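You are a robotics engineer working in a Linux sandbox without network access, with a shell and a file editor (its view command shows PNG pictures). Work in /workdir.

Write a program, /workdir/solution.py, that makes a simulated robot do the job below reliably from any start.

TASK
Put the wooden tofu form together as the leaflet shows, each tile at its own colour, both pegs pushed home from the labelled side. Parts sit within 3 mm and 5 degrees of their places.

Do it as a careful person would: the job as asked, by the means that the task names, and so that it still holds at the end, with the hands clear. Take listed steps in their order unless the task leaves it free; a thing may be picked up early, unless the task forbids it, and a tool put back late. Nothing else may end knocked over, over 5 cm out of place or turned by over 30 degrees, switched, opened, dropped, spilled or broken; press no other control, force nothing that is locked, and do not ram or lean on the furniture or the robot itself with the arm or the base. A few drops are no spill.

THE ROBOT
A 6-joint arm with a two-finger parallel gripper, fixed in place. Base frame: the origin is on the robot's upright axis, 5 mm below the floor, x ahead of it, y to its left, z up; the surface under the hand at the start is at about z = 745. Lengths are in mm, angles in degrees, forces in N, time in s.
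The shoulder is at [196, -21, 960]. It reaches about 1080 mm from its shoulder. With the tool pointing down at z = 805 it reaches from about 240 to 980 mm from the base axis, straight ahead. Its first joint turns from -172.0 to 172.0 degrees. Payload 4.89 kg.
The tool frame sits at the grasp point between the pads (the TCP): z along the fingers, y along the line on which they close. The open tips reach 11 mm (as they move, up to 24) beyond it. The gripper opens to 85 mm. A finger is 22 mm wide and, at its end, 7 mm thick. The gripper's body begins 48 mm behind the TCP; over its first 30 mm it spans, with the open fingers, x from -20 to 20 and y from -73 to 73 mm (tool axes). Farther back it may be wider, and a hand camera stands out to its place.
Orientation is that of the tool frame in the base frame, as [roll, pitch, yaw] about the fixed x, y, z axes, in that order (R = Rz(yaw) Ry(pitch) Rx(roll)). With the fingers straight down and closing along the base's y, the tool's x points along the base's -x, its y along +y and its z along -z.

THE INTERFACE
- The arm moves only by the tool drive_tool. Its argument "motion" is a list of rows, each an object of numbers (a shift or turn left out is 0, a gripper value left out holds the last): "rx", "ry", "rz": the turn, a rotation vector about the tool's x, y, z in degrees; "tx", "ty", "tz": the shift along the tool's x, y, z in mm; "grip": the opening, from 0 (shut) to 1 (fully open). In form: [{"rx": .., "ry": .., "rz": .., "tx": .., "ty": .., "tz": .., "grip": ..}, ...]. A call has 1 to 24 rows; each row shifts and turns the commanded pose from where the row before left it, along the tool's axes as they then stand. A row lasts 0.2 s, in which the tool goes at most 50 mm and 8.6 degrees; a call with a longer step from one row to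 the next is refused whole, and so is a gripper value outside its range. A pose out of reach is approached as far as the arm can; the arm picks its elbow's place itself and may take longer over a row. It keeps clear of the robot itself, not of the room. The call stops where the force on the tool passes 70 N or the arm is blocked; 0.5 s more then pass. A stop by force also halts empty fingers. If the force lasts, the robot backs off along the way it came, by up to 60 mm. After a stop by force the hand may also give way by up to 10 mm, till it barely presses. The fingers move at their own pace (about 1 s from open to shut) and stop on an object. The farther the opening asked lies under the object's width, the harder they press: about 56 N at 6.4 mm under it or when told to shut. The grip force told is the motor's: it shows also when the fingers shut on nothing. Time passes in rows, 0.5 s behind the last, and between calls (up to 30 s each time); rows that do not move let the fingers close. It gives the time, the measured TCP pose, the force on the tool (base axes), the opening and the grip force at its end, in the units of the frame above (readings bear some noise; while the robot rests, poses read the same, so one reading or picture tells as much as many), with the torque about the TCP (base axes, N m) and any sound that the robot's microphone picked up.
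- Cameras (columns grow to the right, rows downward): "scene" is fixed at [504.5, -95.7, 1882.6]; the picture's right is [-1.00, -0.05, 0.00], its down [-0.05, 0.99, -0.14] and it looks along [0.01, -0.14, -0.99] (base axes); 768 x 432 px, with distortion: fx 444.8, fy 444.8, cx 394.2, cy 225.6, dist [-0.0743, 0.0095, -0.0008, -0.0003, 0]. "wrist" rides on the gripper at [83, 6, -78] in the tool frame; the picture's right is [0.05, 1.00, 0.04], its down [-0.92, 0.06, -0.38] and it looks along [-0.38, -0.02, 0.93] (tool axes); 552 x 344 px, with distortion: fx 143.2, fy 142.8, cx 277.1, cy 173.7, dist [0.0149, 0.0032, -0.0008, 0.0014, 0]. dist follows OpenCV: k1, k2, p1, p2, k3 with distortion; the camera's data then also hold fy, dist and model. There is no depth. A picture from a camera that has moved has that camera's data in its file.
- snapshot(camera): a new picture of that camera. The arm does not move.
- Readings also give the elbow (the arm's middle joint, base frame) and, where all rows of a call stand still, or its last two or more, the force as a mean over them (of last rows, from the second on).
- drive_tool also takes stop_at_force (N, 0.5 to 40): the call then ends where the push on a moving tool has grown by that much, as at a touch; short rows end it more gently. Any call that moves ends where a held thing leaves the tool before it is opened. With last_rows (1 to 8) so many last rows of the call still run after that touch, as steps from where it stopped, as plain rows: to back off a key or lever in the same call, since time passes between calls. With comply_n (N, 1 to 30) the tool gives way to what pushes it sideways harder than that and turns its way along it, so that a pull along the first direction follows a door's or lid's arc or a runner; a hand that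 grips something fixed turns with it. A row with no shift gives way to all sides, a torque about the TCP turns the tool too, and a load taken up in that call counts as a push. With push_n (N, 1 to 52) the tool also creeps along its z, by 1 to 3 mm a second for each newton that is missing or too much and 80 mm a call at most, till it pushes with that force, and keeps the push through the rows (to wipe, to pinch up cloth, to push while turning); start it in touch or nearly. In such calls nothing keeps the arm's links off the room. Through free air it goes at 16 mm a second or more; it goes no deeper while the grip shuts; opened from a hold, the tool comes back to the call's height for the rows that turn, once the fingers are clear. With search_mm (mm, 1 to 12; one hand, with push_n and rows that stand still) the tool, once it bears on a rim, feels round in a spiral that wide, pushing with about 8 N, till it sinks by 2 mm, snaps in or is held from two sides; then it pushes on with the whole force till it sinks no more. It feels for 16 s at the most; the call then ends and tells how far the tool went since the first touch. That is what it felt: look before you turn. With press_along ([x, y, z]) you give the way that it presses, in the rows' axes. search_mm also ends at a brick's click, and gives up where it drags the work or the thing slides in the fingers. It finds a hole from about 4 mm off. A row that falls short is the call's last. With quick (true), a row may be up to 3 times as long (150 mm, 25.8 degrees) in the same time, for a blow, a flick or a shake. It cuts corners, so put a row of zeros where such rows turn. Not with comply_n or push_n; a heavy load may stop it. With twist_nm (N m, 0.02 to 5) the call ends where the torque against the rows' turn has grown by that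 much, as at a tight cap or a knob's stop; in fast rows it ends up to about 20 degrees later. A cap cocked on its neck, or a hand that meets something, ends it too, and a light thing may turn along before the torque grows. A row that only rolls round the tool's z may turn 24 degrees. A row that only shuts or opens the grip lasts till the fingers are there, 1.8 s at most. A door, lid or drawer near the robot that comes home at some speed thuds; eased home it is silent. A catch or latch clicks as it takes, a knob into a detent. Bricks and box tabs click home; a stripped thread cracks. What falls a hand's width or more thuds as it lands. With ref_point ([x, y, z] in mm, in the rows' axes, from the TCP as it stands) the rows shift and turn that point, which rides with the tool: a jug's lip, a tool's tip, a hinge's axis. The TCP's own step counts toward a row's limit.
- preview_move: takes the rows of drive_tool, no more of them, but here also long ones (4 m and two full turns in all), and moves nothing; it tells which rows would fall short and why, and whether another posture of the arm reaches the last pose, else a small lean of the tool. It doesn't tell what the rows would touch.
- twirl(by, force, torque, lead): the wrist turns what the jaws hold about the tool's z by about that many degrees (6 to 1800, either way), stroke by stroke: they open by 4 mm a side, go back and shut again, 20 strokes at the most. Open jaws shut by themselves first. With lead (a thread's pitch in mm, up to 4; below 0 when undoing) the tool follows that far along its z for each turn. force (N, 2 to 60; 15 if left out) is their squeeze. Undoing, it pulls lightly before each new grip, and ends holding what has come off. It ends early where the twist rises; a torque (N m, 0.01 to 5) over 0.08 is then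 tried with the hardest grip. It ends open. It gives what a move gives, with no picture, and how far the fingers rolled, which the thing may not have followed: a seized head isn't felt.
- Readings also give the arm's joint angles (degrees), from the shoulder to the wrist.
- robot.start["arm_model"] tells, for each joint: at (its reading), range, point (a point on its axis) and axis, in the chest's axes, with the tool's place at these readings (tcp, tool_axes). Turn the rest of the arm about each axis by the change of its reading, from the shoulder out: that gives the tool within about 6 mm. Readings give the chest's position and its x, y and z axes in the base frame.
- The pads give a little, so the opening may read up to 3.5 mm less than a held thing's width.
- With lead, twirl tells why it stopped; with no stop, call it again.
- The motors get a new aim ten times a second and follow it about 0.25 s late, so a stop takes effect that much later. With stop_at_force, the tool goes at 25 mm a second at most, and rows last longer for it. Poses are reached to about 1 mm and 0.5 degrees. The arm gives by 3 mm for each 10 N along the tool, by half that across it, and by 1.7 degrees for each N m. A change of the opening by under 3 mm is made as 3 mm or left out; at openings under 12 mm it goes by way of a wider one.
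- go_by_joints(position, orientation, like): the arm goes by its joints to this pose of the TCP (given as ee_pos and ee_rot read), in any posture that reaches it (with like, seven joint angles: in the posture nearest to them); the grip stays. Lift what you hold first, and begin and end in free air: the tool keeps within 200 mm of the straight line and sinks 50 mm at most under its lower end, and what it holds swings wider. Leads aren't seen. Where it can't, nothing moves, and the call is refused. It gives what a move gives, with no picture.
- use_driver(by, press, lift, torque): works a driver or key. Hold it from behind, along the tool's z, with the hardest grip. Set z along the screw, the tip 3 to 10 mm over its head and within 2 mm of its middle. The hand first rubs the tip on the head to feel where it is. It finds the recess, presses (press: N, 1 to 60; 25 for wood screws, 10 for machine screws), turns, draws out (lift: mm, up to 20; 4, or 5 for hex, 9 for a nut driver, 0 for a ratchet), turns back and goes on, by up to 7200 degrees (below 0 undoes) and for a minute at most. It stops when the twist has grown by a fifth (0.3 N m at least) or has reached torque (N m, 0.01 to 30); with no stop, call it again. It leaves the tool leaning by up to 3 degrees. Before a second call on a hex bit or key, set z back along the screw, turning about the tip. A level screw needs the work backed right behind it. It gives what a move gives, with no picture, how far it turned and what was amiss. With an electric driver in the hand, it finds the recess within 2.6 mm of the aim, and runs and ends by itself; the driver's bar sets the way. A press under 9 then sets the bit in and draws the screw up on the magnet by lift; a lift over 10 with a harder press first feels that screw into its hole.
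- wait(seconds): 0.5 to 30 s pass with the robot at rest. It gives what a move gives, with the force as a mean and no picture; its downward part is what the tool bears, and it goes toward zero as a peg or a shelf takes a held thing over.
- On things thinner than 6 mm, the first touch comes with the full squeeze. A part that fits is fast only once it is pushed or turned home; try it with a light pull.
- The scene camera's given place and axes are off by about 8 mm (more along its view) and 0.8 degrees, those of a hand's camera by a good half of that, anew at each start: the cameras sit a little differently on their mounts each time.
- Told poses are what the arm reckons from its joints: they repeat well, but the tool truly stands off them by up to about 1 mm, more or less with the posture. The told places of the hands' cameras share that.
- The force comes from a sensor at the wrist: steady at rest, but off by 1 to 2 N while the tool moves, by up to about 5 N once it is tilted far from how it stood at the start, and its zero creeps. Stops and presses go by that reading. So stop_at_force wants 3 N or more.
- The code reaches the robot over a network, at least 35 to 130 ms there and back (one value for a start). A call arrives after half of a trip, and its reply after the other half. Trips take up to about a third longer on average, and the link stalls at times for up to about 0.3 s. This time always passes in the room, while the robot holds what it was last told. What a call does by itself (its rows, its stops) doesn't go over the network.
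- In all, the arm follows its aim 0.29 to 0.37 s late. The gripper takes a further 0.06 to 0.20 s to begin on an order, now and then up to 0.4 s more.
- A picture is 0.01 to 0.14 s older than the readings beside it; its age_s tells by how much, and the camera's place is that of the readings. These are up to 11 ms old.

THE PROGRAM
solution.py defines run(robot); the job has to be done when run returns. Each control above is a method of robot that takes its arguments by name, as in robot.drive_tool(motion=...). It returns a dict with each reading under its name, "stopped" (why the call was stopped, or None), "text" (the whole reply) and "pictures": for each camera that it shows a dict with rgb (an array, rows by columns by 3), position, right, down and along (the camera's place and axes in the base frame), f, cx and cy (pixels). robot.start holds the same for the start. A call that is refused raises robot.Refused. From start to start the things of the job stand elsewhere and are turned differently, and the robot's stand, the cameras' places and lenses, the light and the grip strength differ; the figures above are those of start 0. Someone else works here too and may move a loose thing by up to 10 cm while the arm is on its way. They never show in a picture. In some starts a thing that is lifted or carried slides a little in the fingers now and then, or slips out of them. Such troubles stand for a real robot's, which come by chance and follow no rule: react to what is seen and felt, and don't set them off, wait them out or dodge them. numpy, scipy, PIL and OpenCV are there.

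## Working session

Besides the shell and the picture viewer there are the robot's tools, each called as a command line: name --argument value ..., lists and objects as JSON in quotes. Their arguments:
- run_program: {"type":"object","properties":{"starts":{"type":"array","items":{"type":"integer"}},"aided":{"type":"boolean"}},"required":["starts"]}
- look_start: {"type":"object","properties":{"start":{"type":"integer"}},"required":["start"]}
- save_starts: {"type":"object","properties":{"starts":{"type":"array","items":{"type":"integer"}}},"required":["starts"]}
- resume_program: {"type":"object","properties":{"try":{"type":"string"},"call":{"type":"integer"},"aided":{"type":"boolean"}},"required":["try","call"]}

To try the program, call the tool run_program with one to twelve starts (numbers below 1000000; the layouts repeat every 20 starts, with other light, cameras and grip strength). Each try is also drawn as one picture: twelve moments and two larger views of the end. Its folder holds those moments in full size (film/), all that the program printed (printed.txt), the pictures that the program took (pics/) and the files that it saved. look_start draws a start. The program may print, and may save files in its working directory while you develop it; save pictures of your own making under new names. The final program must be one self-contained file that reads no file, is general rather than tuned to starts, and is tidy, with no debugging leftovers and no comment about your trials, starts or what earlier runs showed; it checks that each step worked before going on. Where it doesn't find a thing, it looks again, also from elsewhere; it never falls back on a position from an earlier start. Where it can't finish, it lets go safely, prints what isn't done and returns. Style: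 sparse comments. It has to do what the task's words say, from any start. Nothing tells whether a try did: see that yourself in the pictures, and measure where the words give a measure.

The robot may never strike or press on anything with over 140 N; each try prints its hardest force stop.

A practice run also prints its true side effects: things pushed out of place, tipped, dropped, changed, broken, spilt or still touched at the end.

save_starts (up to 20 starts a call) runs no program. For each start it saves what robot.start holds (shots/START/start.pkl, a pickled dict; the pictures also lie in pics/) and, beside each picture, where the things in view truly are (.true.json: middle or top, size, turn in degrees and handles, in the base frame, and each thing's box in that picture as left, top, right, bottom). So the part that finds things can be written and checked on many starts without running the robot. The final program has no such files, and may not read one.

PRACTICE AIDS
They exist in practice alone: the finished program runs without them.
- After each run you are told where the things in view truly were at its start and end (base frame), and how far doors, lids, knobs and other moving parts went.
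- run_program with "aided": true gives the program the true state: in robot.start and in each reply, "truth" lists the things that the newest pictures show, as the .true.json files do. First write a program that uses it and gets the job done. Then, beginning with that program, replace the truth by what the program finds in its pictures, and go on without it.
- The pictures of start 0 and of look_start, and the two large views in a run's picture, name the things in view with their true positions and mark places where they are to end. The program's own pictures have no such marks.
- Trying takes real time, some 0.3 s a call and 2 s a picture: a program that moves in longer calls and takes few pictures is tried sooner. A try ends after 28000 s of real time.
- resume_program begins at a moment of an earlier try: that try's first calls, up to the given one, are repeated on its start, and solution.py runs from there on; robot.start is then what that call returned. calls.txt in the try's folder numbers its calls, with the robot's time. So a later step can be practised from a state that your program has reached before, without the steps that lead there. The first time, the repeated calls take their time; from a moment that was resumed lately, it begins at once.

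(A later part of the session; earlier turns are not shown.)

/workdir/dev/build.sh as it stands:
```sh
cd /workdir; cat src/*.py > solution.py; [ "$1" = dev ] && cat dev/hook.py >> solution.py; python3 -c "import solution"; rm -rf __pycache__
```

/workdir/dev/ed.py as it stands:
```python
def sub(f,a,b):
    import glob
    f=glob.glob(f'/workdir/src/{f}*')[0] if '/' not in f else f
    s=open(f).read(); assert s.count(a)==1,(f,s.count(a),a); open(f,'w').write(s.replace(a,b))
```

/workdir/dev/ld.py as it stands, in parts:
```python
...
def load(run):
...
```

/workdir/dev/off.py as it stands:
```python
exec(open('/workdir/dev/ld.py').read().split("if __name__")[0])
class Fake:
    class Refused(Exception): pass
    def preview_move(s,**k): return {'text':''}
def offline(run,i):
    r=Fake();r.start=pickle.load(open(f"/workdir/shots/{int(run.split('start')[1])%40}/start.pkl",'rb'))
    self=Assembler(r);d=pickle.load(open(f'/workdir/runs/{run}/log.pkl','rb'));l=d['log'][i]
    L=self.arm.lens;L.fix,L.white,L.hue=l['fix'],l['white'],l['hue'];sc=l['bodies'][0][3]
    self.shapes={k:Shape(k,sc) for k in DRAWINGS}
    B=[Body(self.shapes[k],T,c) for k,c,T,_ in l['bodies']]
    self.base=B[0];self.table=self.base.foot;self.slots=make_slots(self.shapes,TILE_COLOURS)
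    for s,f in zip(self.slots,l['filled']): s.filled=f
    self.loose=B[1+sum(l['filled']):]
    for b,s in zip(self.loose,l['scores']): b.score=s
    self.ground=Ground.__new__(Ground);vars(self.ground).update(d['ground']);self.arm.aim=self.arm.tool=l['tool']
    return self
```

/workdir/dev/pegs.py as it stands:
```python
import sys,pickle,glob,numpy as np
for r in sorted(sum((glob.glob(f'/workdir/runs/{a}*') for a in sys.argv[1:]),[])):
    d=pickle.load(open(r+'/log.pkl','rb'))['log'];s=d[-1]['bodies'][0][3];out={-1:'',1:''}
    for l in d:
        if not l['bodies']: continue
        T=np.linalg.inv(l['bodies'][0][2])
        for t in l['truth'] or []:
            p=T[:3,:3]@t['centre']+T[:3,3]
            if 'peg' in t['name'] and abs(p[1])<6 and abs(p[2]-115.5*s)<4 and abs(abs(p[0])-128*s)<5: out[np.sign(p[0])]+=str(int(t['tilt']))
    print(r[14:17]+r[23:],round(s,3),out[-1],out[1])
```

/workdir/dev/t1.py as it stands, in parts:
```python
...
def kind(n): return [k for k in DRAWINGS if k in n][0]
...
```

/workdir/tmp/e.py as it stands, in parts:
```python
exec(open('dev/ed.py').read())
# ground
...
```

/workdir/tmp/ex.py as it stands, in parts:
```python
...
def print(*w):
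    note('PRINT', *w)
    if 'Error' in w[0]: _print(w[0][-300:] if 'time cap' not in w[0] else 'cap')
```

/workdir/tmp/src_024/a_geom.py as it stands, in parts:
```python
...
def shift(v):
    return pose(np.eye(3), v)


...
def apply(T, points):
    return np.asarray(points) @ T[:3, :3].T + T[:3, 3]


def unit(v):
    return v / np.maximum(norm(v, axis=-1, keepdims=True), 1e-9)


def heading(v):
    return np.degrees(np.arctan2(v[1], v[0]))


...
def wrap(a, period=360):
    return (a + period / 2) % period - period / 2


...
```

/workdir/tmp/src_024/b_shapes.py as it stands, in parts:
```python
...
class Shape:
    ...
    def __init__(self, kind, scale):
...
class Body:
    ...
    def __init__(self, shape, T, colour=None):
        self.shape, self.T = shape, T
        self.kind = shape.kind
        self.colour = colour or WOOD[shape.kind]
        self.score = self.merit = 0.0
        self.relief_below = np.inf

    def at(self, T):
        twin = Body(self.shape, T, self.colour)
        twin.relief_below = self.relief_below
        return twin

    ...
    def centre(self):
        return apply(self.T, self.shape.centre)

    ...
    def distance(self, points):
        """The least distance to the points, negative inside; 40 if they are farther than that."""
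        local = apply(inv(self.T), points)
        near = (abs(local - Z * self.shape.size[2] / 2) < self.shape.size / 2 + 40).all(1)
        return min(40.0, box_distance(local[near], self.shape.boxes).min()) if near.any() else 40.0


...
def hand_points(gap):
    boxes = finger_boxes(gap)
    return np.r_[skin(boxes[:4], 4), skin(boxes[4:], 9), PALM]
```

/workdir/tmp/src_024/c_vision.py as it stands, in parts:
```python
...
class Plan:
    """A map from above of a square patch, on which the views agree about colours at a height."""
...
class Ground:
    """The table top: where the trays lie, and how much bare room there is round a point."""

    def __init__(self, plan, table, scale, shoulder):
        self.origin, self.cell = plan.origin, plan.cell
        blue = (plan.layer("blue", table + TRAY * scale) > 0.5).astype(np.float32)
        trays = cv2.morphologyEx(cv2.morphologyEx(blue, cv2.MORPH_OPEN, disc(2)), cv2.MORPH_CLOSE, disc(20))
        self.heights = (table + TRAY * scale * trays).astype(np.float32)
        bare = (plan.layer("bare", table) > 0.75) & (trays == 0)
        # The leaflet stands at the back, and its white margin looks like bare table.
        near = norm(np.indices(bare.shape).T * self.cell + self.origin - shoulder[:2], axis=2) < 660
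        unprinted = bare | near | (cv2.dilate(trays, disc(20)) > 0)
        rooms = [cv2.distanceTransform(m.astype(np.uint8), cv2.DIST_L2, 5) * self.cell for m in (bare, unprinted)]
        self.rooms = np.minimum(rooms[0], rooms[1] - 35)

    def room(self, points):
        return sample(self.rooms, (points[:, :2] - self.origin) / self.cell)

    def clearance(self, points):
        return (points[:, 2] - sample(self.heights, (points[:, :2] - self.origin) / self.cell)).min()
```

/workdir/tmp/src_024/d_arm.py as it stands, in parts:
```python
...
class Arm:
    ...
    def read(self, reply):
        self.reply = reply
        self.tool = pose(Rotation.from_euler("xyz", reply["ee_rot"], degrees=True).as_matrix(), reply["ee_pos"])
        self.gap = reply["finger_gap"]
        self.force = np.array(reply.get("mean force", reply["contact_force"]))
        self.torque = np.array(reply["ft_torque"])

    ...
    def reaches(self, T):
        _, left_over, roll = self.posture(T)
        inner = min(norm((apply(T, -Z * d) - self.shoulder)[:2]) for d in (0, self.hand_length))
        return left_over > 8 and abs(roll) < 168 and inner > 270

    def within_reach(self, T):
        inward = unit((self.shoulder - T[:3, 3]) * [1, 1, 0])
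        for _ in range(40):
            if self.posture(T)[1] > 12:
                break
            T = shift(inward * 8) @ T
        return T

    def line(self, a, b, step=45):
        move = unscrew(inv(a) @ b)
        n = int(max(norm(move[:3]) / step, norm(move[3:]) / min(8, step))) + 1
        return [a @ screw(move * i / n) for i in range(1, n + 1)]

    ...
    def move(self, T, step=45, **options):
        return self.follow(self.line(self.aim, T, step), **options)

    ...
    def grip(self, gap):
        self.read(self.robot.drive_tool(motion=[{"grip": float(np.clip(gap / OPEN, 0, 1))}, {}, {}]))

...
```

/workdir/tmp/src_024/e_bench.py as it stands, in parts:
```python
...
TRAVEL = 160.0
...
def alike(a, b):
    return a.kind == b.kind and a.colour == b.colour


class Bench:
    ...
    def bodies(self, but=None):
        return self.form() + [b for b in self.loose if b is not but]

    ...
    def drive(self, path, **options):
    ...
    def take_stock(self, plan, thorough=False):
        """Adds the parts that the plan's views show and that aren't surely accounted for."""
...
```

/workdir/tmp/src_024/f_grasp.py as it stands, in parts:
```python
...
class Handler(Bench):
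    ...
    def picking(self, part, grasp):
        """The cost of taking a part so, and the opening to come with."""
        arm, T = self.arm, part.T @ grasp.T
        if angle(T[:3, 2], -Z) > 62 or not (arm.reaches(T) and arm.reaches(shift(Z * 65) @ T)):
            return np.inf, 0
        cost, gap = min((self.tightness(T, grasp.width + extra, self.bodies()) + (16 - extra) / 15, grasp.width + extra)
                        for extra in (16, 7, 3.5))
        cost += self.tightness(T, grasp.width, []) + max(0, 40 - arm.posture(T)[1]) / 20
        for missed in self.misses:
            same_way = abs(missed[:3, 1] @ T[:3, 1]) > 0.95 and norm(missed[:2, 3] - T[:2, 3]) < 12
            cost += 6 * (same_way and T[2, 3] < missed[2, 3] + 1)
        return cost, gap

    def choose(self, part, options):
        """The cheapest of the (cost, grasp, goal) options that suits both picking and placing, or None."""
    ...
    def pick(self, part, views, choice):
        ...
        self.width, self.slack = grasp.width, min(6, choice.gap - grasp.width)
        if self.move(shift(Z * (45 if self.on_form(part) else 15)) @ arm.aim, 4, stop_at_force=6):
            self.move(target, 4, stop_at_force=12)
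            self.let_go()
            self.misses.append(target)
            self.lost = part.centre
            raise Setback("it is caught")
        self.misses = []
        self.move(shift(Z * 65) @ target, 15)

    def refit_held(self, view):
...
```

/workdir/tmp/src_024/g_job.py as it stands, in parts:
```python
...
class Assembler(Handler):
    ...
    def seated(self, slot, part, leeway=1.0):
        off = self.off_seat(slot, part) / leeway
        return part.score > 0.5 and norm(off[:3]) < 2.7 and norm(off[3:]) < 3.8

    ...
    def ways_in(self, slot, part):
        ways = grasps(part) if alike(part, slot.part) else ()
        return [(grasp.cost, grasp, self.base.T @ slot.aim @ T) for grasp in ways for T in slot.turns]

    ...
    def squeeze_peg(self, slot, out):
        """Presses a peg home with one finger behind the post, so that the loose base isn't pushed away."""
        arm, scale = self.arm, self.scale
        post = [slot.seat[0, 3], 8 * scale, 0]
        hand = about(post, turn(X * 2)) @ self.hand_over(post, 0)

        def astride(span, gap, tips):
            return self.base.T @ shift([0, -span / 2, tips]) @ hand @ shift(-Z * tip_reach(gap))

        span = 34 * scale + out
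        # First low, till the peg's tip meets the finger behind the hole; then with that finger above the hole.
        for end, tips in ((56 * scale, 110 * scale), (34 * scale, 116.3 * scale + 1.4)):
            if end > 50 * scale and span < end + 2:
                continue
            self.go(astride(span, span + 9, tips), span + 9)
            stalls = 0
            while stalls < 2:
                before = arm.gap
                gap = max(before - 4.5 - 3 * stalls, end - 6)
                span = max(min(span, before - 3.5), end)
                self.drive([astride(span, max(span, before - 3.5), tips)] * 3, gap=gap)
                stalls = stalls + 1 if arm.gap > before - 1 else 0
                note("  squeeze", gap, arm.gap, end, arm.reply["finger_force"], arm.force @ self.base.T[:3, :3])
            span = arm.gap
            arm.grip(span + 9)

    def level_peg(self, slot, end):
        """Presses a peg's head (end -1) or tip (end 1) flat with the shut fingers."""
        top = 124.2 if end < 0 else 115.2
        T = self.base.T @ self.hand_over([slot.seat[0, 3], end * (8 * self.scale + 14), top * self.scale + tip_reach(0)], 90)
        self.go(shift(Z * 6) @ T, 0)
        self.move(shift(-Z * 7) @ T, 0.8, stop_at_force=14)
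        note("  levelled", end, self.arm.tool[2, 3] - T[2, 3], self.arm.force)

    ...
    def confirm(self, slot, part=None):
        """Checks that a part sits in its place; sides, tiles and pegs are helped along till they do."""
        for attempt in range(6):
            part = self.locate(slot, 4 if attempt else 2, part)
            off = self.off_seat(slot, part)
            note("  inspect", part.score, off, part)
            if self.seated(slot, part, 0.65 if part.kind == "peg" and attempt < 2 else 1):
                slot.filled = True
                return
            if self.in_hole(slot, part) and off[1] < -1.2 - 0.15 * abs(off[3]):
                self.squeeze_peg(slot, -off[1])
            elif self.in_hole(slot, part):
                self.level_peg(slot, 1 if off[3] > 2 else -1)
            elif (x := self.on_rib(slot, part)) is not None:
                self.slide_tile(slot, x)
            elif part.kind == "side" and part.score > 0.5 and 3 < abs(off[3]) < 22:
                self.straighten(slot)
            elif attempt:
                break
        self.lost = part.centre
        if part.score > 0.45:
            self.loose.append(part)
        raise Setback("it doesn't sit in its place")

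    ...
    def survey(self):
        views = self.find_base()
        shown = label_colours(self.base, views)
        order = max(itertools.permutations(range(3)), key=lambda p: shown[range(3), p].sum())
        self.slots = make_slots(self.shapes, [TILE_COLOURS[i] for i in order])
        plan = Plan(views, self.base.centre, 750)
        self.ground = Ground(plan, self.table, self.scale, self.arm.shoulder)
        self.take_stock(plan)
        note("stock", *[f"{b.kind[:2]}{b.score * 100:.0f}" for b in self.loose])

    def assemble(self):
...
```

View /workdir/tmp/o.png

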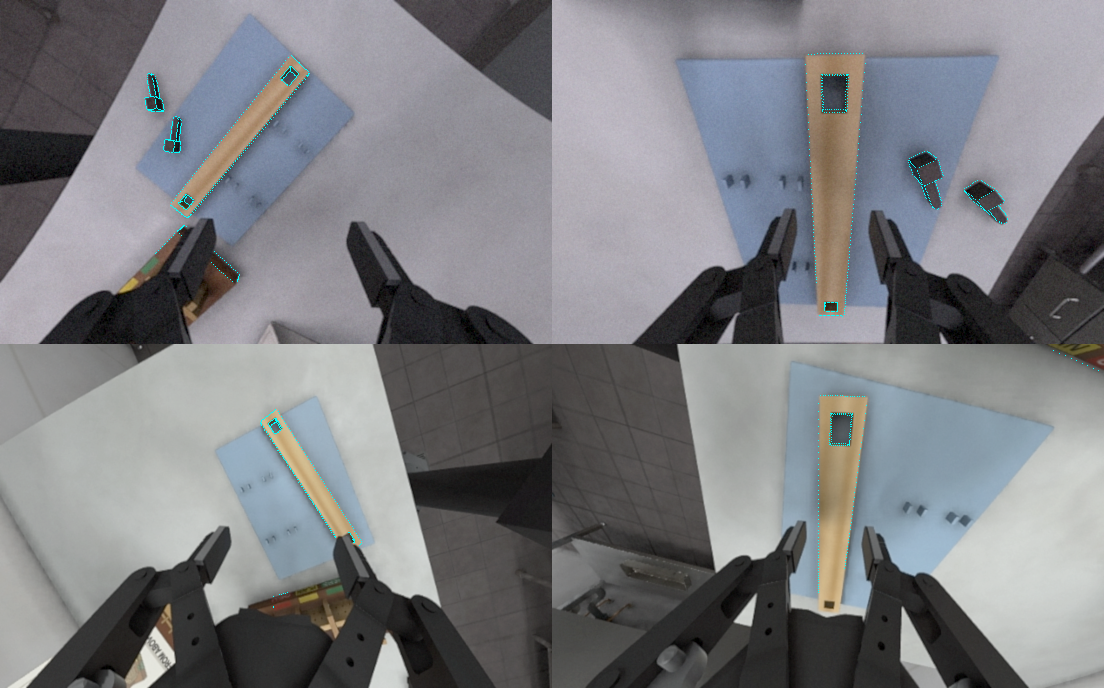

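```bash
cd /workdir && python3 - <<'E'
exec(open('dev/ed.py').read())
sub('g','''            if self.seated(slot, part, 0.65 if part.kind == "peg" and attempt < 2 else 1):''','''            if self.seated(slot, part) and (part.kind != "peg" or off[1] > -1.7 or attempt > 1):''')
sub('g','''            arm.grip(span + 9)

''','''            arm.grip(span + 9)
        if span < 40 * scale:
            self.level_peg(slot, -1)

''')
sub('f','''        self.move(shift(Z * 65) @ target, 15)
''','''        self.carry_inward(part.centre, target)

    def carry_inward(self, place, T):
        """Lifts a part that was taken at T just clear of the others, and brings it away from the table's edge."""
        step = self.ground.inward(place)
        points = np.r_[hand_points(round(self.width)), apply(self.held.T, self.held.shape.skin)]
        for lift in np.arange(65, TRAVEL + 20, 15):
            path = [self.arm.within_reach(shift(Z * lift + step * share) @ T) for share in np.linspace(0, 1, 7)]
            if all(b.distance(apply(S, points)) > 20 for S in path[1:] for b in self.bodies()):
                break
        self.drive(self.arm.line(self.arm.aim, path[0], 15) + path[1:] * bool(step.any()))
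''')
sub('c','''        self.rooms = np.minimum(rooms[0], rooms[1] - 35)
''','''        self.rooms = np.minimum(rooms[0], rooms[1] - 35)
        # The trays stand in a row along the table.
        places = np.argwhere(trays.T) * self.cell + self.origin
        self.middle, self.across = plan.centre[:2], unit(plan.centre[:2] - shoulder[:2])
        if len(places) > 1000:
            across = np.linalg.eigh(np.cov(places.T))[1][:, 0]
            if abs(across @ self.across) > 0.8:
                self.middle, self.across = places.mean(0), across * np.sign(across @ self.across)

    def inward(self, point):
        """The step from a point near the table's front edge toward its middle."""
        return np.r_[self.across * np.clip((self.middle - point[:2]) @ self.across, 0, 130), 0]
''')
E
cat > tmp/c.py <<'E'
exec(open('/workdir/dev/off.py').read())
for run in sys.argv[1:]:
    V=load(run)[:24];j=offline(run,23);g=j.ground=Ground(Plan(V[5:23],j.base.centre,750),j.table,j.scale,j.arm.shoulder)
    tr=[t for v in V for t in v.truth or [] if 'bar board' in t['name']];del V
    P=np.array([b.centre[:2] for b in j.bodies()]);a=np.linalg.eigh(np.cov(P.T))[1][:,0]
    out=[]
    for p in [b for b in j.loose if b.kind in('tile','peg')]:
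        s=[s for s in j.slots if alike(s.part,p)][0];d=j.choose(p,j.ways_in(s,p))
        if not d: continue
        T=p.T@d.grasp.T;j.loose.remove(p);j.held=p.at(inv(d.grasp.T));j.width=d.grasp.width;j.arm.aim=T
        j.drive=lambda path:out.append('%s%d/%d'%(p.kind[0],norm((path[-1]-T)[:2,3]),(path[-1]-T)[2,3]))
        j.carry_inward(p.centre,T);j.loose.append(p);j.held=None
    print(run[9:],round(wrap(heading(g.across)-tr[0]['yaw']-90,180)),round(wrap(heading(a)-tr[0]['yaw']-90,180)),round((g.middle-P.mean(0))@g.across),*out,flush=True)
E
(python3 tmp/c.py 024_start10{0,1,2,3,4,5,6,7} > tmp/x1.txt 2>&1 & python3 tmp/c.py 024_start10{8,9} 016_start{10,12,13,17,18,19} > tmp/x2.txt 2>&1; wait); cat tmp/x1.txt tmp/x2.txt
```

```text
Traceback (most recent call last):
  File "/workdir/tmp/c.py", line 13, in <module>
    print(run[9:],round(wrap(heading(g.across)-tr[0]['yaw']-90,180)),round(wrap(heading(a)-tr[0]['yaw']-90,180)),round((g.middle-P.mean(0))@g.across),*out,flush=True)
                                               ~~^^^
IndexError: list index out of range
Traceback (most recent call last):
  File "/workdir/tmp/c.py", line 13, in <module>
    print(run[9:],round(wrap(heading(g.across)-tr[0]['yaw']-90,180)),round(wrap(heading(a)-tr[0]['yaw']-90,180)),round((g.middle-P.mean(0))@g.across),*out,flush=True)
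                                               ~~^^^
IndexError: list index out of range
```

```bash
cd /workdir && sed -i "s/tr=\[t for v in V for t in v.truth or \[\] if 'bar board' in t\['name'\]\];del V/del V;tr=[t for l in pickle.load(open(f'runs\/{run}\/log.pkl','rb'))['log'] for t in l['truth'] or [] if 'bar board' in t['name'] or 'tile board' in t['name']]/" tmp/c.py; (python3 tmp/c.py 024_start10{0,1,2,3,4,5,6,7} > tmp/x1.txt 2>&1 & python3 tmp/c.py 024_start10{8,9} 016_start{10,12,13,17,18,19} > tmp/x2.txt 2>&1; wait); cat tmp/x1.txt tmp/x2.txt
```

```text
Traceback (most recent call last):
  File "/workdir/tmp/c.py", line 13, in <module>
    print(run[9:],round(wrap(heading(g.across)-tr[0]['yaw']-90,180)),round(wrap(heading(a)-tr[0]['yaw']-90,180)),round((g.middle-P.mean(0))@g.across),*out,flush=True)
                                               ~~^^^
IndexError: list index out of range
Traceback (most recent call last):
  File "/workdir/tmp/c.py", line 13, in <module>
    print(run[9:],round(wrap(heading(g.across)-tr[0]['yaw']-90,180)),round(wrap(heading(a)-tr[0]['yaw']-90,180)),round((g.middle-P.mean(0))@g.across),*out,flush=True)
                                               ~~^^^
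IndexError: list index out of range
```

```bash
cd /workdir && python3 - <<'E'
import re
s=open('tmp/c.py').read()
s=re.sub(r"del V;tr=.*","del V;tr=[dict(yaw=np.median([heading(b.T[:3,0])%180 for b in j.loose if b.kind in('side','cross')]))]",s)
open('tmp/c.py','w').write(s)
E
(python3 tmp/c.py 024_start10{0,1,2,3,4,5,6,7} > tmp/x1.txt 2>&1 & python3 tmp/c.py 024_start10{8,9} 016_start{10,12,13,17,18,19} > tmp/x2.txt 2>&1; wait); cat tmp/x1.txt tmp/x2.txt
```

```text
100 0 2 -1 p130/65 p127/65 t120/80 t95/65 t129/95
101 3 2 -3 p119/80 p80/65 t130/80 t39/65 t130/65
102 1 2 7 p75/65 p82/80 t104/80 t90/110 t82/80
103 12 11 4 p78/65 p80/65 t130/95 t130/80 t130/95
104 -1 1 -2 p107/65 p130/65 t130/80 t86/65 t130/65
105 -1 0 7 p75/65 p130/65 t130/95 t130/65 t130/95
106 -1 -1 14 p128/65 p79/65 t69/80 t121/65 t129/65
107 5 7 -11 p92/65 p96/65 t130/95 t130/95 t73/80
108 -1 1 14 p130/80 p81/80 t86/65 t63/65 t130/95
109 3 2 -2 p130/140 p68/65 t130/65 t130/95 t130/80
10 -2 0 9 p130/80 p130/65 t130/95 t130/155 t130/95
12 3 4 -9 p52/65 p78/80 t112/80 t126/65 t130/95
13 -13 -13 0 p84/80 p69/65 t130/80 t129/95 t130/80
17 8 9 10 p109/65 p98/65 t129/95 t104/65 t71/80
18 2 3 12 p130/65 p82/65 t110/80 t87/65 t100/80
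19 1 3 19 p129/65 p130/65 t127/95 t130/95 t85/80
```

```bash
cd /workdir && python3 - <<'E'
exec(open('dev/ed.py').read())
sub('c','''        # The trays stand in a row along the table.
        places = np.argwhere(trays.T) * self.cell + self.origin
        self.middle, self.across = plan.centre[:2], unit(plan.centre[:2] - shoulder[:2])
        if len(places) > 1000:
            across = np.linalg.eigh(np.cov(places.T))[1][:, 0]
            if abs(across @ self.across) > 0.8:
                self.middle, self.across = places.mean(0), across * np.sign(across @ self.across)
''','''        # The kit is spread out along the table.
        places = np.array([b.centre[:2] for b in bodies])
        self.middle = places.mean(0)
        across = np.linalg.svd(places - self.middle)[2][1]
        self.across = across * np.sign(across @ (self.middle - shoulder[:2]))
''')
sub('c','''    def __init__(self, plan, table, scale, shoulder):
        self.origin, self.cell = plan.origin, plan.cell
''','''    def __init__(self, plan, table, bodies, shoulder):
        self.origin, self.cell, scale = plan.origin, plan.cell, bodies[0].shape.scale
''')
sub('g','''        self.ground = Ground(plan, self.table, self.scale, self.arm.shoulder)
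        self.take_stock(plan)
''','''        self.take_stock(plan)
        self.ground = Ground(plan, self.table, self.bodies(), self.arm.shoulder)
''')
sub('f',"np.arange(65, TRAVEL + 20, 15)","np.arange(80, TRAVEL + 20, 15)")
sub('f',"arm.reaches(shift(Z * 65) @ T)","arm.reaches(shift(Z * 65) @ T)")
E
sed -i 's/j.table,j.scale,j.arm.shoulder/j.table,j.bodies(),j.arm.shoulder/' dev/t8.py tmp/c.py; sh dev/build.sh dev
```

```text
(no output)
```

run_program --starts '[110,111,112,113,114,115,116,117,118,119]' --aided true

```text
start 110: the program ran to its end; ended at 1239 s after 732 calls; force stops 0; side effects: none; picture: runs/025_start110/film.png
truly, at the start (base frame, mm): mould base middle [666.0, -329.0, 815.0], turned -134.0 degrees; mould side middle [931.0, -127.0, 780.0], turned 46.0 degrees; mould side middle [892.0, -63.0, 780.0], turned 44.0 degrees; green pattern tile middle [241.0, -486.0, 752.0], turned 6.0 degrees; press block middle [705.0, -476.0, 776.0], turned 98.0 degrees; yellow pattern tile middle [436.0, -295.0, 752.0], turned -82.0 degrees; press block middle [414.0, -524.0, 785.0], turned -168.0 degrees; red pattern tile middle [309.0, -416.0, 752.0], turned 60.0 degrees; press block middle [345.0, -616.0, 785.0], turned -32.0 degrees; cross board middle [546.0, -544.0, 777.0], turned 50.0 degrees; cross board middle [509.0, -514.0, 777.0], turned 50.0 degrees; cross board middle [425.0, -658.0, 777.0], turned 49.0 degrees; cross board middle [414.0, -629.0, 777.0], turned -129.0 degrees; press bar middle [840.0, -30.0, 762.0], turned 46.0 degrees; locking peg middle [767.0, 75.0, 755.0], turned 19.0 degrees; locking peg middle [683.0, -9.0, 755.0], turned -88.0 degrees
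truly, at the end (base frame, mm): mould base middle [666.0, -329.0, 815.0], turned -134.0 degrees; mould side middle [689.0, -350.0, 793.0], turned 46.0 degrees; mould side middle [643.0, -306.0, 793.0], turned 46.0 degrees; press block middle [710.0, -283.0, 810.0], turned 46.0 degrees; press block middle [622.0, -375.0, 810.0], turned -44.0 degrees; press block middle [665.0, -329.0, 810.0], turned -134.0 degrees; cross board middle [643.0, -352.0, 796.0], turned -44.0 degrees; cross board middle [687.0, -305.0, 796.0], turned -44.0 degrees; cross board middle [599.0, -398.0, 796.0], turned -44.0 degrees; cross board middle [732.0, -259.0, 796.0], turned 136.0 degrees; press bar middle [666.0, -329.0, 850.0], turned 46.0 degrees; locking peg middle [762.0, -232.0, 868.0], turned -134.0 degrees; locking peg middle [572.0, -429.0, 868.0], turned -134.0 degrees; mould leaflet middle [872.0, -560.0, 878.0], turned -133.0 degrees; mould bar board middle [866.0, -63.0, 756.0], turned -134.0 degrees; mould tile board middle [421.0, -537.0, 756.0], turned -130.0 degrees
The tofu form is put together.
filled 15 real 1078 cpu 36

start 111: the program ran to its end; ended at 1250 s after 722 calls; force stops 0; side effects: none; picture: runs/025_start111/film.png
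truly, at the start (base frame, mm): mould base middle [576.0, -410.0, 794.0], turned -51.0 degrees; mould side middle [857.0, -224.0, 763.0], turned 41.0 degrees; mould side middle [825.0, -187.0, 763.0], turned 41.0 degrees; green pattern tile middle [192.0, -570.0, 749.0], turned -50.0 degrees; press block middle [756.0, -389.0, 759.0], turned -157.0 degrees; yellow pattern tile middle [342.0, -417.0, 747.0], turned -64.0 degrees; press block middle [356.0, -523.0, 767.0], turned -78.0 degrees; red pattern tile middle [247.0, -484.0, 747.0], turned 119.0 degrees; press block middle [245.0, -593.0, 767.0], turned 68.0 degrees; cross board middle [436.0, -600.0, 760.0], turned 36.0 degrees; cross board middle [413.0, -547.0, 760.0], turned 48.0 degrees; cross board middle [310.0, -684.0, 760.0], turned 47.0 degrees; cross board middle [293.0, -618.0, 760.0], turned 47.0 degrees; press bar middle [801.0, -143.0, 747.0], turned 44.0 degrees; locking peg middle [854.0, 68.0, 740.0], turned -107.0 degrees; locking peg middle [686.0, -47.0, 740.0], turned -122.0 degrees
truly, at the end (base frame, mm): mould base middle [581.0, -406.0, 794.0], turned -50.0 degrees; mould side middle [559.0, -425.0, 775.0], turned 130.0 degrees; mould side middle [604.0, -387.0, 775.0], turned -50.0 degrees; press block middle [544.0, -362.0, 790.0], turned 130.0 degrees; press block middle [620.0, -451.0, 790.0], turned -140.0 degrees; press block middle [581.0, -406.0, 790.0], turned -50.0 degrees; cross board middle [638.0, -473.0, 778.0], turned -140.0 degrees; cross board middle [600.0, -428.0, 778.0], turned 40.0 degrees; cross board middle [525.0, -340.0, 778.0], turned 40.0 degrees; cross board middle [563.0, -384.0, 778.0], turned 40.0 degrees; press bar middle [582.0, -406.0, 826.0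], turned -50.0 degrees; locking peg middle [502.0, -310.0, 843.0], turned -50.0 degrees; locking peg middle [662.0, -500.0, 843.0], turned -50.0 degrees; mould tile board middle [327.0, -564.0, 741.0], turned -144.0 degrees; mould leaflet middle [809.0, -680.0, 864.0], turned -138.0 degrees; mould bar board middle [803.0, -162.0, 741.0], turned -139.0 degrees
The tofu form is put together.
filled 15 real 1108 cpu 36

start 112: the program ran to its end; ended at 1202 s after 721 calls; force stops 0; side effects: none; picture: runs/025_start112/film.png
truly, at the start (base frame, mm): mould base middle [652.0, -271.0, 796.0], turned 134.0 degrees; mould side middle [949.0, -16.0, 764.0], turned 58.0 degrees; mould side middle [907.0, 11.0, 764.0], turned 58.0 degrees; green pattern tile middle [221.0, -459.0, 747.0], turned -130.0 degrees; press block middle [590.0, -508.0, 760.0], turned -22.0 degrees; yellow pattern tile middle [389.0, -269.0, 737.0], turned 13.0 degrees; press block middle [367.0, -459.0, 768.0], turned -134.0 degrees; red pattern tile middle [285.0, -354.0, 737.0], turned 129.0 degrees; press block middle [306.0, -521.0, 768.0], turned -169.0 degrees; cross board middle [498.0, -491.0, 761.0], turned 39.0 degrees; cross board middle [451.0, -454.0, 761.0], turned 45.0 degrees; cross board middle [390.0, -579.0, 761.0], turned 39.0 degrees; cross board middle [361.0, -544.0, 761.0], turned 39.0 degrees; press bar middle [880.0, 66.0, 747.0], turned -120.0 degrees; locking peg middle [870.0, 150.0, 748.0], turned 57.0 degrees; locking peg middle [787.0, 29.0, 748.0], turned -60.0 degrees
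truly, at the end (base frame, mm): mould base middle [651.0, -271.0, 796.0], turned 134.0 degrees; mould side middle [673.0, -251.0, 776.0], turned -46.0 degrees; mould side middle [630.0, -293.0, 776.0], turned -46.0 degrees; press block middle [693.0, -314.0, 791.0], turned 134.0 degrees; press block middle [609.0, -229.0, 791.0], turned 44.0 degrees; press block middle [652.0, -272.0, 791.0], turned 134.0 degrees; cross board middle [631.0, -251.0, 779.0], turned 44.0 degrees; cross board middle [672.0, -293.0, 779.0], turned 44.0 degrees; cross board middle [588.0, -208.0, 779.0], turned 44.0 degrees; cross board middle [714.0, -336.0, 779.0], turned 44.0 degrees; press bar middle [652.0, -272.0, 828.0], turned 134.0 degrees; locking peg middle [561.0, -182.0, 846.0], turned 134.0 degrees; locking peg middle [739.0, -364.0, 846.0], turned 134.0 degrees; mould leaflet middle [822.0, -570.0, 864.0], turned -149.0 degrees; mould bar board middle [878.0, 29.0, 741.0], turned -122.0 degrees
The tofu form is put together.
filled 15 real 1091 cpu 39

start 113: the program ran to its end; ended at 1194 s after 727 calls; force stops 0; side effects: none; picture: runs/025_start113/film.png
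truly, at the start (base frame, mm): mould base middle [647.0, -357.0, 801.0], turned -57.0 degrees; mould side middle [922.0, -118.0, 767.0], turned 42.0 degrees; mould side middle [875.0, -100.0, 767.0], turned 33.0 degrees; green pattern tile middle [198.0, -520.0, 739.0], turned -32.0 degrees; press block middle [451.0, -459.0, 771.0], turned 171.0 degrees; yellow pattern tile middle [380.0, -368.0, 744.0], turned -8.0 degrees; press block middle [397.0, -569.0, 771.0], turned 54.0 degrees; red pattern tile middle [313.0, -433.0, 748.0], turned 23.0 degrees; press block middle [353.0, -626.0, 771.0], turned 60.0 degrees; cross board middle [519.0, -546.0, 764.0], turned 61.0 degrees; cross board middle [478.0, -523.0, 764.0], turned 61.0 degrees; cross board middle [435.0, -680.0, 764.0], turned 73.0 degrees; cross board middle [404.0, -666.0, 764.0], turned 67.0 degrees; press bar middle [840.0, -43.0, 749.0], turned 34.0 degrees; locking peg middle [845.0, 55.0, 751.0], turned -30.0 degrees; locking peg middle [721.0, -59.0, 751.0], turned -116.0 degrees
truly, at the end (base frame, mm): mould base middle [653.0, -354.0, 801.0], turned -55.0 degrees; mould side middle [627.0, -372.0, 780.0], turned -55.0 degrees; mould side middle [678.0, -336.0, 780.0], turned -55.0 degrees; press block middle [616.0, -303.0, 797.0], turned 35.0 degrees; press block middle [653.0, -355.0, 797.0], turned -55.0 degrees; press block middle [689.0, -406.0, 797.0], turned -55.0 degrees; cross board middle [634.0, -328.0, 783.0], turned -145.0 degrees; cross board middle [671.0, -380.0, 783.0], turned -145.0 degrees; cross board middle [707.0, -431.0, 783.0], turned 35.0 degrees; cross board middle [598.0, -276.0, 783.0], turned -145.0 degrees; press bar middle [653.0, -354.0, 835.0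], turned -55.0 degrees; locking peg middle [577.0, -243.0, 854.0], turned -55.0 degrees; locking peg middle [731.0, -463.0, 854.0], turned -55.0 degrees; mould bar board middle [862.0, -52.0, 743.0], turned -138.0 degrees; mould leaflet middle [830.0, -619.0, 865.0], turned -131.0 degrees
press block: it slipped out of the fingers
The tofu form is put together.
filled 15 real 1087 cpu 40

start 114: the program ran to its end; ended at 1145 s after 710 calls; force stops 0; side effects: none; picture: runs/025_start114/film.png
truly, at the start (base frame, mm): mould base middle [508.0, -253.0, 815.0], turned -32.0 degrees; mould side middle [724.0, -94.0, 782.0], turned 44.0 degrees; mould side middle [688.0, -57.0, 782.0], turned 44.0 degrees; green pattern tile middle [116.0, -557.0, 767.0], turned 6.0 degrees; press block middle [253.0, -268.0, 778.0], turned 133.0 degrees; yellow pattern tile middle [326.0, -317.0, 755.0], turned 107.0 degrees; press block middle [233.0, -481.0, 786.0], turned 137.0 degrees; red pattern tile middle [180.0, -413.0, 768.0], turned -56.0 degrees; press block middle [199.0, -578.0, 786.0], turned -87.0 degrees; cross board middle [377.0, -461.0, 779.0], turned 66.0 degrees; cross board middle [312.0, -443.0, 779.0], turned 62.0 degrees; cross board middle [316.0, -579.0, 779.0], turned 79.0 degrees; cross board middle [277.0, -559.0, 779.0], turned 64.0 degrees; press bar middle [655.0, -6.0, 765.0], turned 37.0 degrees; locking peg middle [669.0, 133.0, 766.0], turned 3.0 degrees; locking peg middle [563.0, 1.0, 766.0], turned -39.0 degrees
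truly, at the end (base frame, mm): mould base middle [512.0, -247.0, 815.0], turned -31.0 degrees; mould side middle [495.0, -273.0, 795.0], turned 149.0 degrees; mould side middle [527.0, -221.0, 795.0], turned 149.0 degrees; press block middle [460.0, -215.0, 811.0], turned -121.0 degrees; press block middle [564.0, -280.0, 811.0], turned -121.0 degrees; press block middle [512.0, -247.0, 811.0], turned 59.0 degrees; cross board middle [433.0, -199.0, 798.0], turned -121.0 degrees; cross board middle [538.0, -263.0, 798.0], turned -121.0 degrees; cross board middle [485.0, -231.0, 798.0], turned -121.0 degrees; cross board middle [591.0, -295.0, 798.0], turned -121.0 degrees; press bar middle [511.0, -247.0, 849.0], turned 149.0 degrees; locking peg middle [625.0, -314.0, 867.0], turned -31.0 degrees; locking peg middle [400.0, -178.0, 867.0], turned -31.0 degrees; mould tile board middle [258.0, -486.0, 759.0], turned -114.0 degrees; mould leaflet middle [743.0, -506.0, 881.0], turned -123.0 degrees; mould bar board middle [663.0, -31.0, 759.0], turned -136.0 degrees
The tofu form is put together.
filled 15 real 1027 cpu 36

start 115: the program ran to its end; ended at 1209 s after 749 calls; force stops 0; side effects: none; picture: runs/025_start115/film.png
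truly, at the start (base frame, mm): mould base middle [594.0, -158.0, 812.0], turned 125.0 degrees; mould side middle [439.0, -452.0, 781.0], turned 48.0 degrees; mould side middle [403.0, -420.0, 781.0], turned 48.0 degrees; green pattern tile middle [150.0, -407.0, 755.0], turned 143.0 degrees; press block middle [176.0, -523.0, 777.0], turned 149.0 degrees; yellow pattern tile middle [383.0, -252.0, 762.0], turned 112.0 degrees; press block middle [760.0, 131.0, 784.0], turned 62.0 degrees; red pattern tile middle [253.0, -306.0, 755.0], turned 136.0 degrees; press block middle [703.0, 28.0, 784.0], turned 133.0 degrees; cross board middle [867.0, 92.0, 778.0], turned 58.0 degrees; cross board middle [831.0, 115.0, 778.0], turned 58.0 degrees; cross board middle [795.0, -22.0, 778.0], turned 58.0 degrees; cross board middle [758.0, 1.0, 778.0], turned 58.0 degrees; press bar middle [369.0, -378.0, 764.0], turned 53.0 degrees; locking peg middle [728.0, 239.0, 766.0], turned -85.0 degrees; locking peg middle [561.0, 80.0, 758.0], turned 33.0 degrees
truly, at the end (base frame, mm): mould base middle [591.0, -158.0, 812.0], turned 126.0 degrees; mould side middle [567.0, -175.0, 792.0], turned -54.0 degrees; mould side middle [614.0, -141.0, 792.0], turned -54.0 degrees; press block middle [625.0, -206.0, 807.0], turned -54.0 degrees; press block middle [557.0, -111.0, 807.0], turned -144.0 degrees; press block middle [592.0, -158.0, 807.0], turned -54.0 degrees; cross board middle [540.0, -87.0, 795.0], turned 36.0 degrees; cross board middle [608.0, -181.0, 795.0], turned 36.0 degrees; cross board middle [642.0, -228.0, 795.0], turned 36.0 degrees; cross board middle [574.0, -134.0, 795.0], turned 36.0 degrees; press bar middle [591.0, -158.0, 843.0], turned -54.0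 degrees; locking peg middle [662.0, -259.0, 860.0], turned 126.0 degrees; locking peg middle [517.0, -59.0, 860.0], turned 126.0 degrees; mould leaflet middle [873.0, -405.0, 882.0], turned -112.0 degrees; mould tile board middle [753.0, 84.0, 759.0], turned -122.0 degrees
locking peg: the fingers didn't close on it
The tofu form is put together.
filled 15 real 1087 cpu 40

start 116: the program ran to its end; ended at 1164 s after 722 calls; force stops 0; side effects: none; picture: runs/025_start116/film.png
truly, at the start (base frame, mm): mould base middle [666.0, -260.0, 807.0], turned -117.0 degrees; mould side middle [948.0, -48.0, 775.0], turned 54.0 degrees; mould side middle [908.0, -18.0, 775.0], turned 54.0 degrees; green pattern tile middle [254.0, -467.0, 748.0], turned 96.0 degrees; press block middle [300.0, -384.0, 771.0], turned 150.0 degrees; yellow pattern tile middle [409.0, -305.0, 759.0], turned 143.0 degrees; press block middle [442.0, -451.0, 779.0], turned -53.0 degrees; red pattern tile middle [360.0, -422.0, 764.0], turned -122.0 degrees; press block middle [365.0, -503.0, 779.0], turned -35.0 degrees; cross board middle [545.0, -457.0, 772.0], turned 58.0 degrees; cross board middle [508.0, -433.0, 772.0], turned 85.0 degrees; cross board middle [472.0, -574.0, 772.0], turned 58.0 degrees; cross board middle [430.0, -564.0, 772.0], turned 48.0 degrees; press bar middle [851.0, 31.0, 758.0], turned 44.0 degrees; locking peg middle [834.0, 74.0, 759.0], turned -77.0 degrees; locking peg middle [631.0, -110.0, 751.0], turned 173.0 degrees
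truly, at the end (base frame, mm): mould base middle [667.0, -261.0, 807.0], turned -118.0 degrees; mould side middle [641.0, -247.0, 787.0], turned -118.0 degrees; mould side middle [694.0, -275.0, 787.0], turned -118.0 degrees; press block middle [695.0, -208.0, 803.0], turned -118.0 degrees; press block middle [639.0, -314.0, 802.0], turned 62.0 degrees; press block middle [668.0, -261.0, 802.0], turned 62.0 degrees; cross board middle [626.0, -340.0, 790.0], turned -28.0 degrees; cross board middle [682.0, -235.0, 790.0], turned 152.0 degrees; cross board middle [709.0, -182.0, 790.0], turned 152.0 degrees; cross board middle [654.0, -287.0, 790.0], turned 152.0 degrees; press bar middle [668.0, -261.0, 839.0], turned -118.0 degrees; locking peg middle [610.0, -374.0, 856.0], turned -118.0 degrees; locking peg middle [728.0, -149.0, 856.0], turned -118.0 degrees; mould bar board middle [881.0, 2.0, 752.0], turned -126.0 degrees; mould leaflet middle [890.0, -531.0, 875.0], turned -126.0 degrees
The tofu form is put together.
filled 15 real 1049 cpu 40

start 117: the program ran to its end; ended at 1489 s after 878 calls; force stops 0; side effects: none; picture: runs/025_start117/film.png
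truly, at the start (base frame, mm): mould base middle [544.0, -325.0, 802.0], turned -149.0 degrees; mould side middle [832.0, -116.0, 769.0], turned 44.0 degrees; mould side middle [797.0, -80.0, 769.0], turned 44.0 degrees; green pattern tile middle [84.0, -449.0, 742.0], turned -149.0 degrees; press block middle [443.0, -218.0, 765.0], turned 94.0 degrees; yellow pattern tile middle [283.0, -340.0, 750.0], turned 164.0 degrees; press block middle [291.0, -478.0, 773.0], turned 60.0 degrees; red pattern tile middle [230.0, -434.0, 758.0], turned -146.0 degrees; press block middle [183.0, -538.0, 773.0], turned -113.0 degrees; cross board middle [387.0, -544.0, 766.0], turned 34.0 degrees; cross board middle [362.0, -506.0, 766.0], turned 34.0 degrees; cross board middle [269.0, -622.0, 766.0], turned 34.0 degrees; cross board middle [244.0, -584.0, 766.0], turned 34.0 degrees; press bar middle [747.0, -31.0, 752.0], turned -130.0 degrees; locking peg middle [758.0, 74.0, 753.0], turned 171.0 degrees; locking peg middle [584.0, -66.0, 751.0], turned 34.0 degrees
truly, at the end (base frame, mm): mould base middle [547.0, -331.0, 802.0], turned -149.0 degrees; mould side middle [563.0, -357.0, 781.0], turned 31.0 degrees; mould side middle [531.0, -305.0, 781.0], turned 31.0 degrees; press block middle [599.0, -300.0, 797.0], turned 31.0 degrees; press block middle [496.0, -361.0, 797.0], turned -59.0 degrees; press block middle [547.0, -330.0, 797.0], turned 121.0 degrees; cross board middle [573.0, -315.0, 784.0], turned -59.0 degrees; cross board middle [521.0, -347.0, 784.0], turned -59.0 degrees; cross board middle [625.0, -283.0, 784.0], turned -59.0 degrees; cross board middle [469.0, -378.0, 784.0], turned -59.0 degrees; press bar middle [547.0, -330.0, 835.0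], turned -149.0 degrees; locking peg middle [437.0, -398.0, 852.0], turned -149.0 degrees; locking peg middle [659.0, -266.0, 852.0], turned -149.0 degrees; mould leaflet middle [756.0, -591.0, 869.0], turned -131.0 degrees; mould bar board middle [773.0, -55.0, 746.0], turned -136.0 degrees; mould tile board middle [275.0, -503.0, 746.0], turned -146.0 degrees
cross board: it slipped out of the fingers
press block: it slipped out of the fingers
The tofu form is put together.
filled 15 real 1311 cpu 46

start 118: the program ran to its end; ended at 1289 s after 749 calls; force stops 0; side effects: none; picture: runs/025_start118/film.png
truly, at the start (base frame, mm): mould base middle [653.0, -23.0, 811.0], turned -26.0 degrees; mould side middle [850.0, 175.0, 777.0], turned 59.0 degrees; mould side middle [803.0, 203.0, 777.0], turned 59.0 degrees; green pattern tile middle [289.0, -382.0, 760.0], turned -137.0 degrees; press block middle [469.0, -74.0, 772.0], turned -145.0 degrees; yellow pattern tile middle [419.0, -199.0, 765.0], turned -28.0 degrees; press block middle [424.0, -305.0, 781.0], turned 131.0 degrees; red pattern tile middle [375.0, -248.0, 763.0], turned 59.0 degrees; press block middle [404.0, -393.0, 781.0], turned 142.0 degrees; cross board middle [572.0, -314.0, 773.0], turned 58.0 degrees; cross board middle [532.0, -305.0, 773.0], turned 65.0 degrees; cross board middle [507.0, -435.0, 773.0], turned 58.0 degrees; cross board middle [450.0, -416.0, 773.0], turned 58.0 degrees; press bar middle [747.0, 275.0, 758.0], turned 68.0 degrees; locking peg middle [673.0, 346.0, 751.0], turned 170.0 degrees; locking peg middle [679.0, 253.0, 759.0], turned -39.0 degrees
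truly, at the end (base frame, mm): mould base middle [696.0, -52.0, 811.0], turned -27.0 degrees; mould side middle [682.0, -81.0, 790.0], turned -27.0 degrees; mould side middle [711.0, -24.0, 790.0], turned -27.0 degrees; press block middle [639.0, -22.0, 807.0], turned 153.0 degrees; press block middle [697.0, -52.0, 807.0], turned 63.0 degrees; press block middle [754.0, -81.0, 807.0], turned 63.0 degrees; cross board middle [725.0, -67.0, 793.0], turned 63.0 degrees; cross board middle [610.0, -8.0, 793.0], turned -117.0 degrees; cross board middle [667.0, -38.0, 793.0], turned -117.0 degrees; cross board middle [783.0, -97.0, 793.0], turned 63.0 degrees; press bar middle [696.0, -52.0, 846.0], turned -27.0 degrees; locking peg middle [574.0, 13.0, 865.0], turned -27.0 degrees; locking peg middle [820.0, -114.0, 865.0], turned -27.0 degrees; mould bar board middle [771.0, 222.0, 752.0], turned -121.0 degrees; mould leaflet middle [910.0, -272.0, 874.0], turned -113.0 degrees
The tofu form is put together.
filled 15 real 1127 cpu 38

start 119: the program ran to its end; ended at 1278 s after 762 calls; force stops 0; side effects: none; picture: runs/025_start119/film.png
truly, at the start (base frame, mm): mould base middle [500.0, -267.0, 811.0], turned 143.0 degrees; mould side middle [815.0, -160.0, 778.0], turned 37.0 degrees; mould side middle [785.0, -119.0, 778.0], turned 37.0 degrees; green pattern tile middle [62.0, -461.0, 751.0], turned -95.0 degrees; press block middle [329.0, -425.0, 782.0], turned 94.0 degrees; yellow pattern tile middle [238.0, -292.0, 751.0], turned 84.0 degrees; press block middle [244.0, -461.0, 782.0], turned -92.0 degrees; red pattern tile middle [225.0, -387.0, 767.0], turned -15.0 degrees; press block middle [172.0, -507.0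, 782.0], turned -107.0 degrees; cross board middle [381.0, -498.0, 775.0], turned 48.0 degrees; cross board middle [357.0, -472.0, 775.0], turned 35.0 degrees; cross board middle [267.0, -590.0, 775.0], turned 35.0 degrees; cross board middle [232.0, -562.0, 775.0], turned -121.0 degrees; press bar middle [771.0, -15.0, 761.0], turned 56.0 degrees; locking peg middle [737.0, 85.0, 754.0], turned -9.0 degrees; locking peg middle [542.0, -64.0, 754.0], turned -35.0 degrees
truly, at the end (base frame, mm): mould base middle [500.0, -267.0, 811.0], turned 143.0 degrees; mould side middle [518.0, -242.0, 790.0], turned -37.0 degrees; mould side middle [481.0, -291.0, 790.0], turned -37.0 degrees; press block middle [451.0, -230.0, 806.0], turned 143.0 degrees; press block middle [499.0, -266.0, 806.0], turned -37.0 degrees; press block middle [548.0, -305.0, 806.0], turned -127.0 degrees; cross board middle [426.0, -211.0, 793.0], turned -127.0 degrees; cross board middle [572.0, -323.0, 793.0], turned 53.0 degrees; cross board middle [475.0, -248.0, 793.0], turned -127.0 degrees; cross board middle [524.0, -285.0, 793.0], turned 53.0 degrees; press bar middle [500.0, -267.0, 844.0], turned -37.0 degrees; locking peg middle [395.0, -189.0, 862.0], turned 143.0 degrees; locking peg middle [602.0, -347.0, 861.0], turned 143.0 degrees; mould leaflet middle [709.0, -588.0, 877.0], turned -130.0 degrees; mould tile board middle [270.0, -470.0, 755.0], turned -145.0 degrees; mould bar board middle [763.0, -91.0, 755.0], turned -143.0 degrees
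locking peg: it is no longer where it was
The tofu form is put together.
filled 15 real 1140 cpu 39
```

```bash
cd /workdir && python3 dev/final.py 025 2>&1 | tail -60 && python3 dev/pegs.py 025 2>&1 | tail -30; cp -r src tmp/src_025; wc -l src/*
```

```text
025_start110 15 side 1.4/0.0 tile 1.0/1.0 ross 1.8/0.0 lock 1.2/0.0  bar 0.3/0.0 peg 1.1/1.0 [ 0.3 -0.5 -1. ] [ 0.5 -0.3 -1. ]
025_start111 15 side 0.8/0.0 tile 1.5/0.0 ross 1.2/0.0 lock 1.5/0.0  bar 1.0/0.0 peg 0.8/2.0 [ 0.1 -0.8 -0.1] [-0.4 -0.3 -0.1]
025_start112 15 side 1.4/0.0 tile 1.6/0.0 ross 1.6/0.0 lock 1.7/0.0  bar 1.6/0.0 peg 1.1/2.0 [-0.9 -0.7 -0.2] [-0.6  0.9 -0.2]
025_start113 15 side 0.8/0.0 tile 0.4/0.0 ross 1.0/0.0 lock 1.1/0.0  bar 0.7/0.0 peg 0.8/2.0 [-0.1 -0.7 -0. ] [-0.4 -0.7 -0. ]
025_start114 15 side 1.3/0.0 tile 1.4/0.0 ross 0.8/0.0 lock 1.5/0.0  bar 1.0/0.0 peg 1.3/2.0 [-0.3 -0.6  0.2] [ 0.1 -1.3  0.2]
025_start115 15 side 0.9/0.0 tile 0.5/0.0 ross 1.0/0.0 lock 1.7/0.0  bar 0.8/0.0 peg 0.8/2.0 [-0.1 -0.  -0.7] [ 0.2 -0.3 -0.7]
025_start116 15 side 0.8/0.0 tile 1.1/1.0 ross 1.1/0.0 lock 1.4/0.0  bar 1.2/0.0 peg 1.4/2.0 [-0.8 -0.7 -1. ] [-0.2  0.7 -1. ]
025_start117 15 side 0.9/0.0 tile 1.0/0.0 ross 1.4/0.0 lock 1.8/0.0  bar 1.1/0.0 peg 1.7/1.0 [-0.2 -0.1 -1. ] [-0.5 -1.2 -1. ]
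025_start118 15 side 1.1/0.0 tile 0.7/0.0 ross 1.1/0.0 lock 1.0/0.0  bar 0.6/0.0 peg 1.3/1.0 [-0.1  0.4 -0.5] [ 0.5 -1.1 -0.5]
025_start119 15 side 1.0/0.0 tile 1.3/1.0 ross 1.6/0.0 lock 1.7/0.0  bar 0.6/0.0 peg 1.6/2.0 [ 0.6  0.5 -1.4] [ 0.6 -1.1 -0.4]
025110 1.069 0100000000000000000 01111
025111 0.972 2222222220000 2222
025112 0.993 1122222222222222222 102222
025113 1.05 00222222222221111 2222
025114 1.025 102222222222222 2222
025115 0.964 113333332222222222 002222
025116 0.99 111111111111111 102222
025117 1.01 00000000000001111 1111
025118 1.079 002222222110000 1111
025119 1.017 00011111111111111111 0002222
  107 src/a_geom.py
  182 src/b_shapes.py
  531 src/c_vision.py
  173 src/d_arm.py
  254 src/e_bench.py
  270 src/f_grasp.py
  414 src/g_job.py
 1931 total
```

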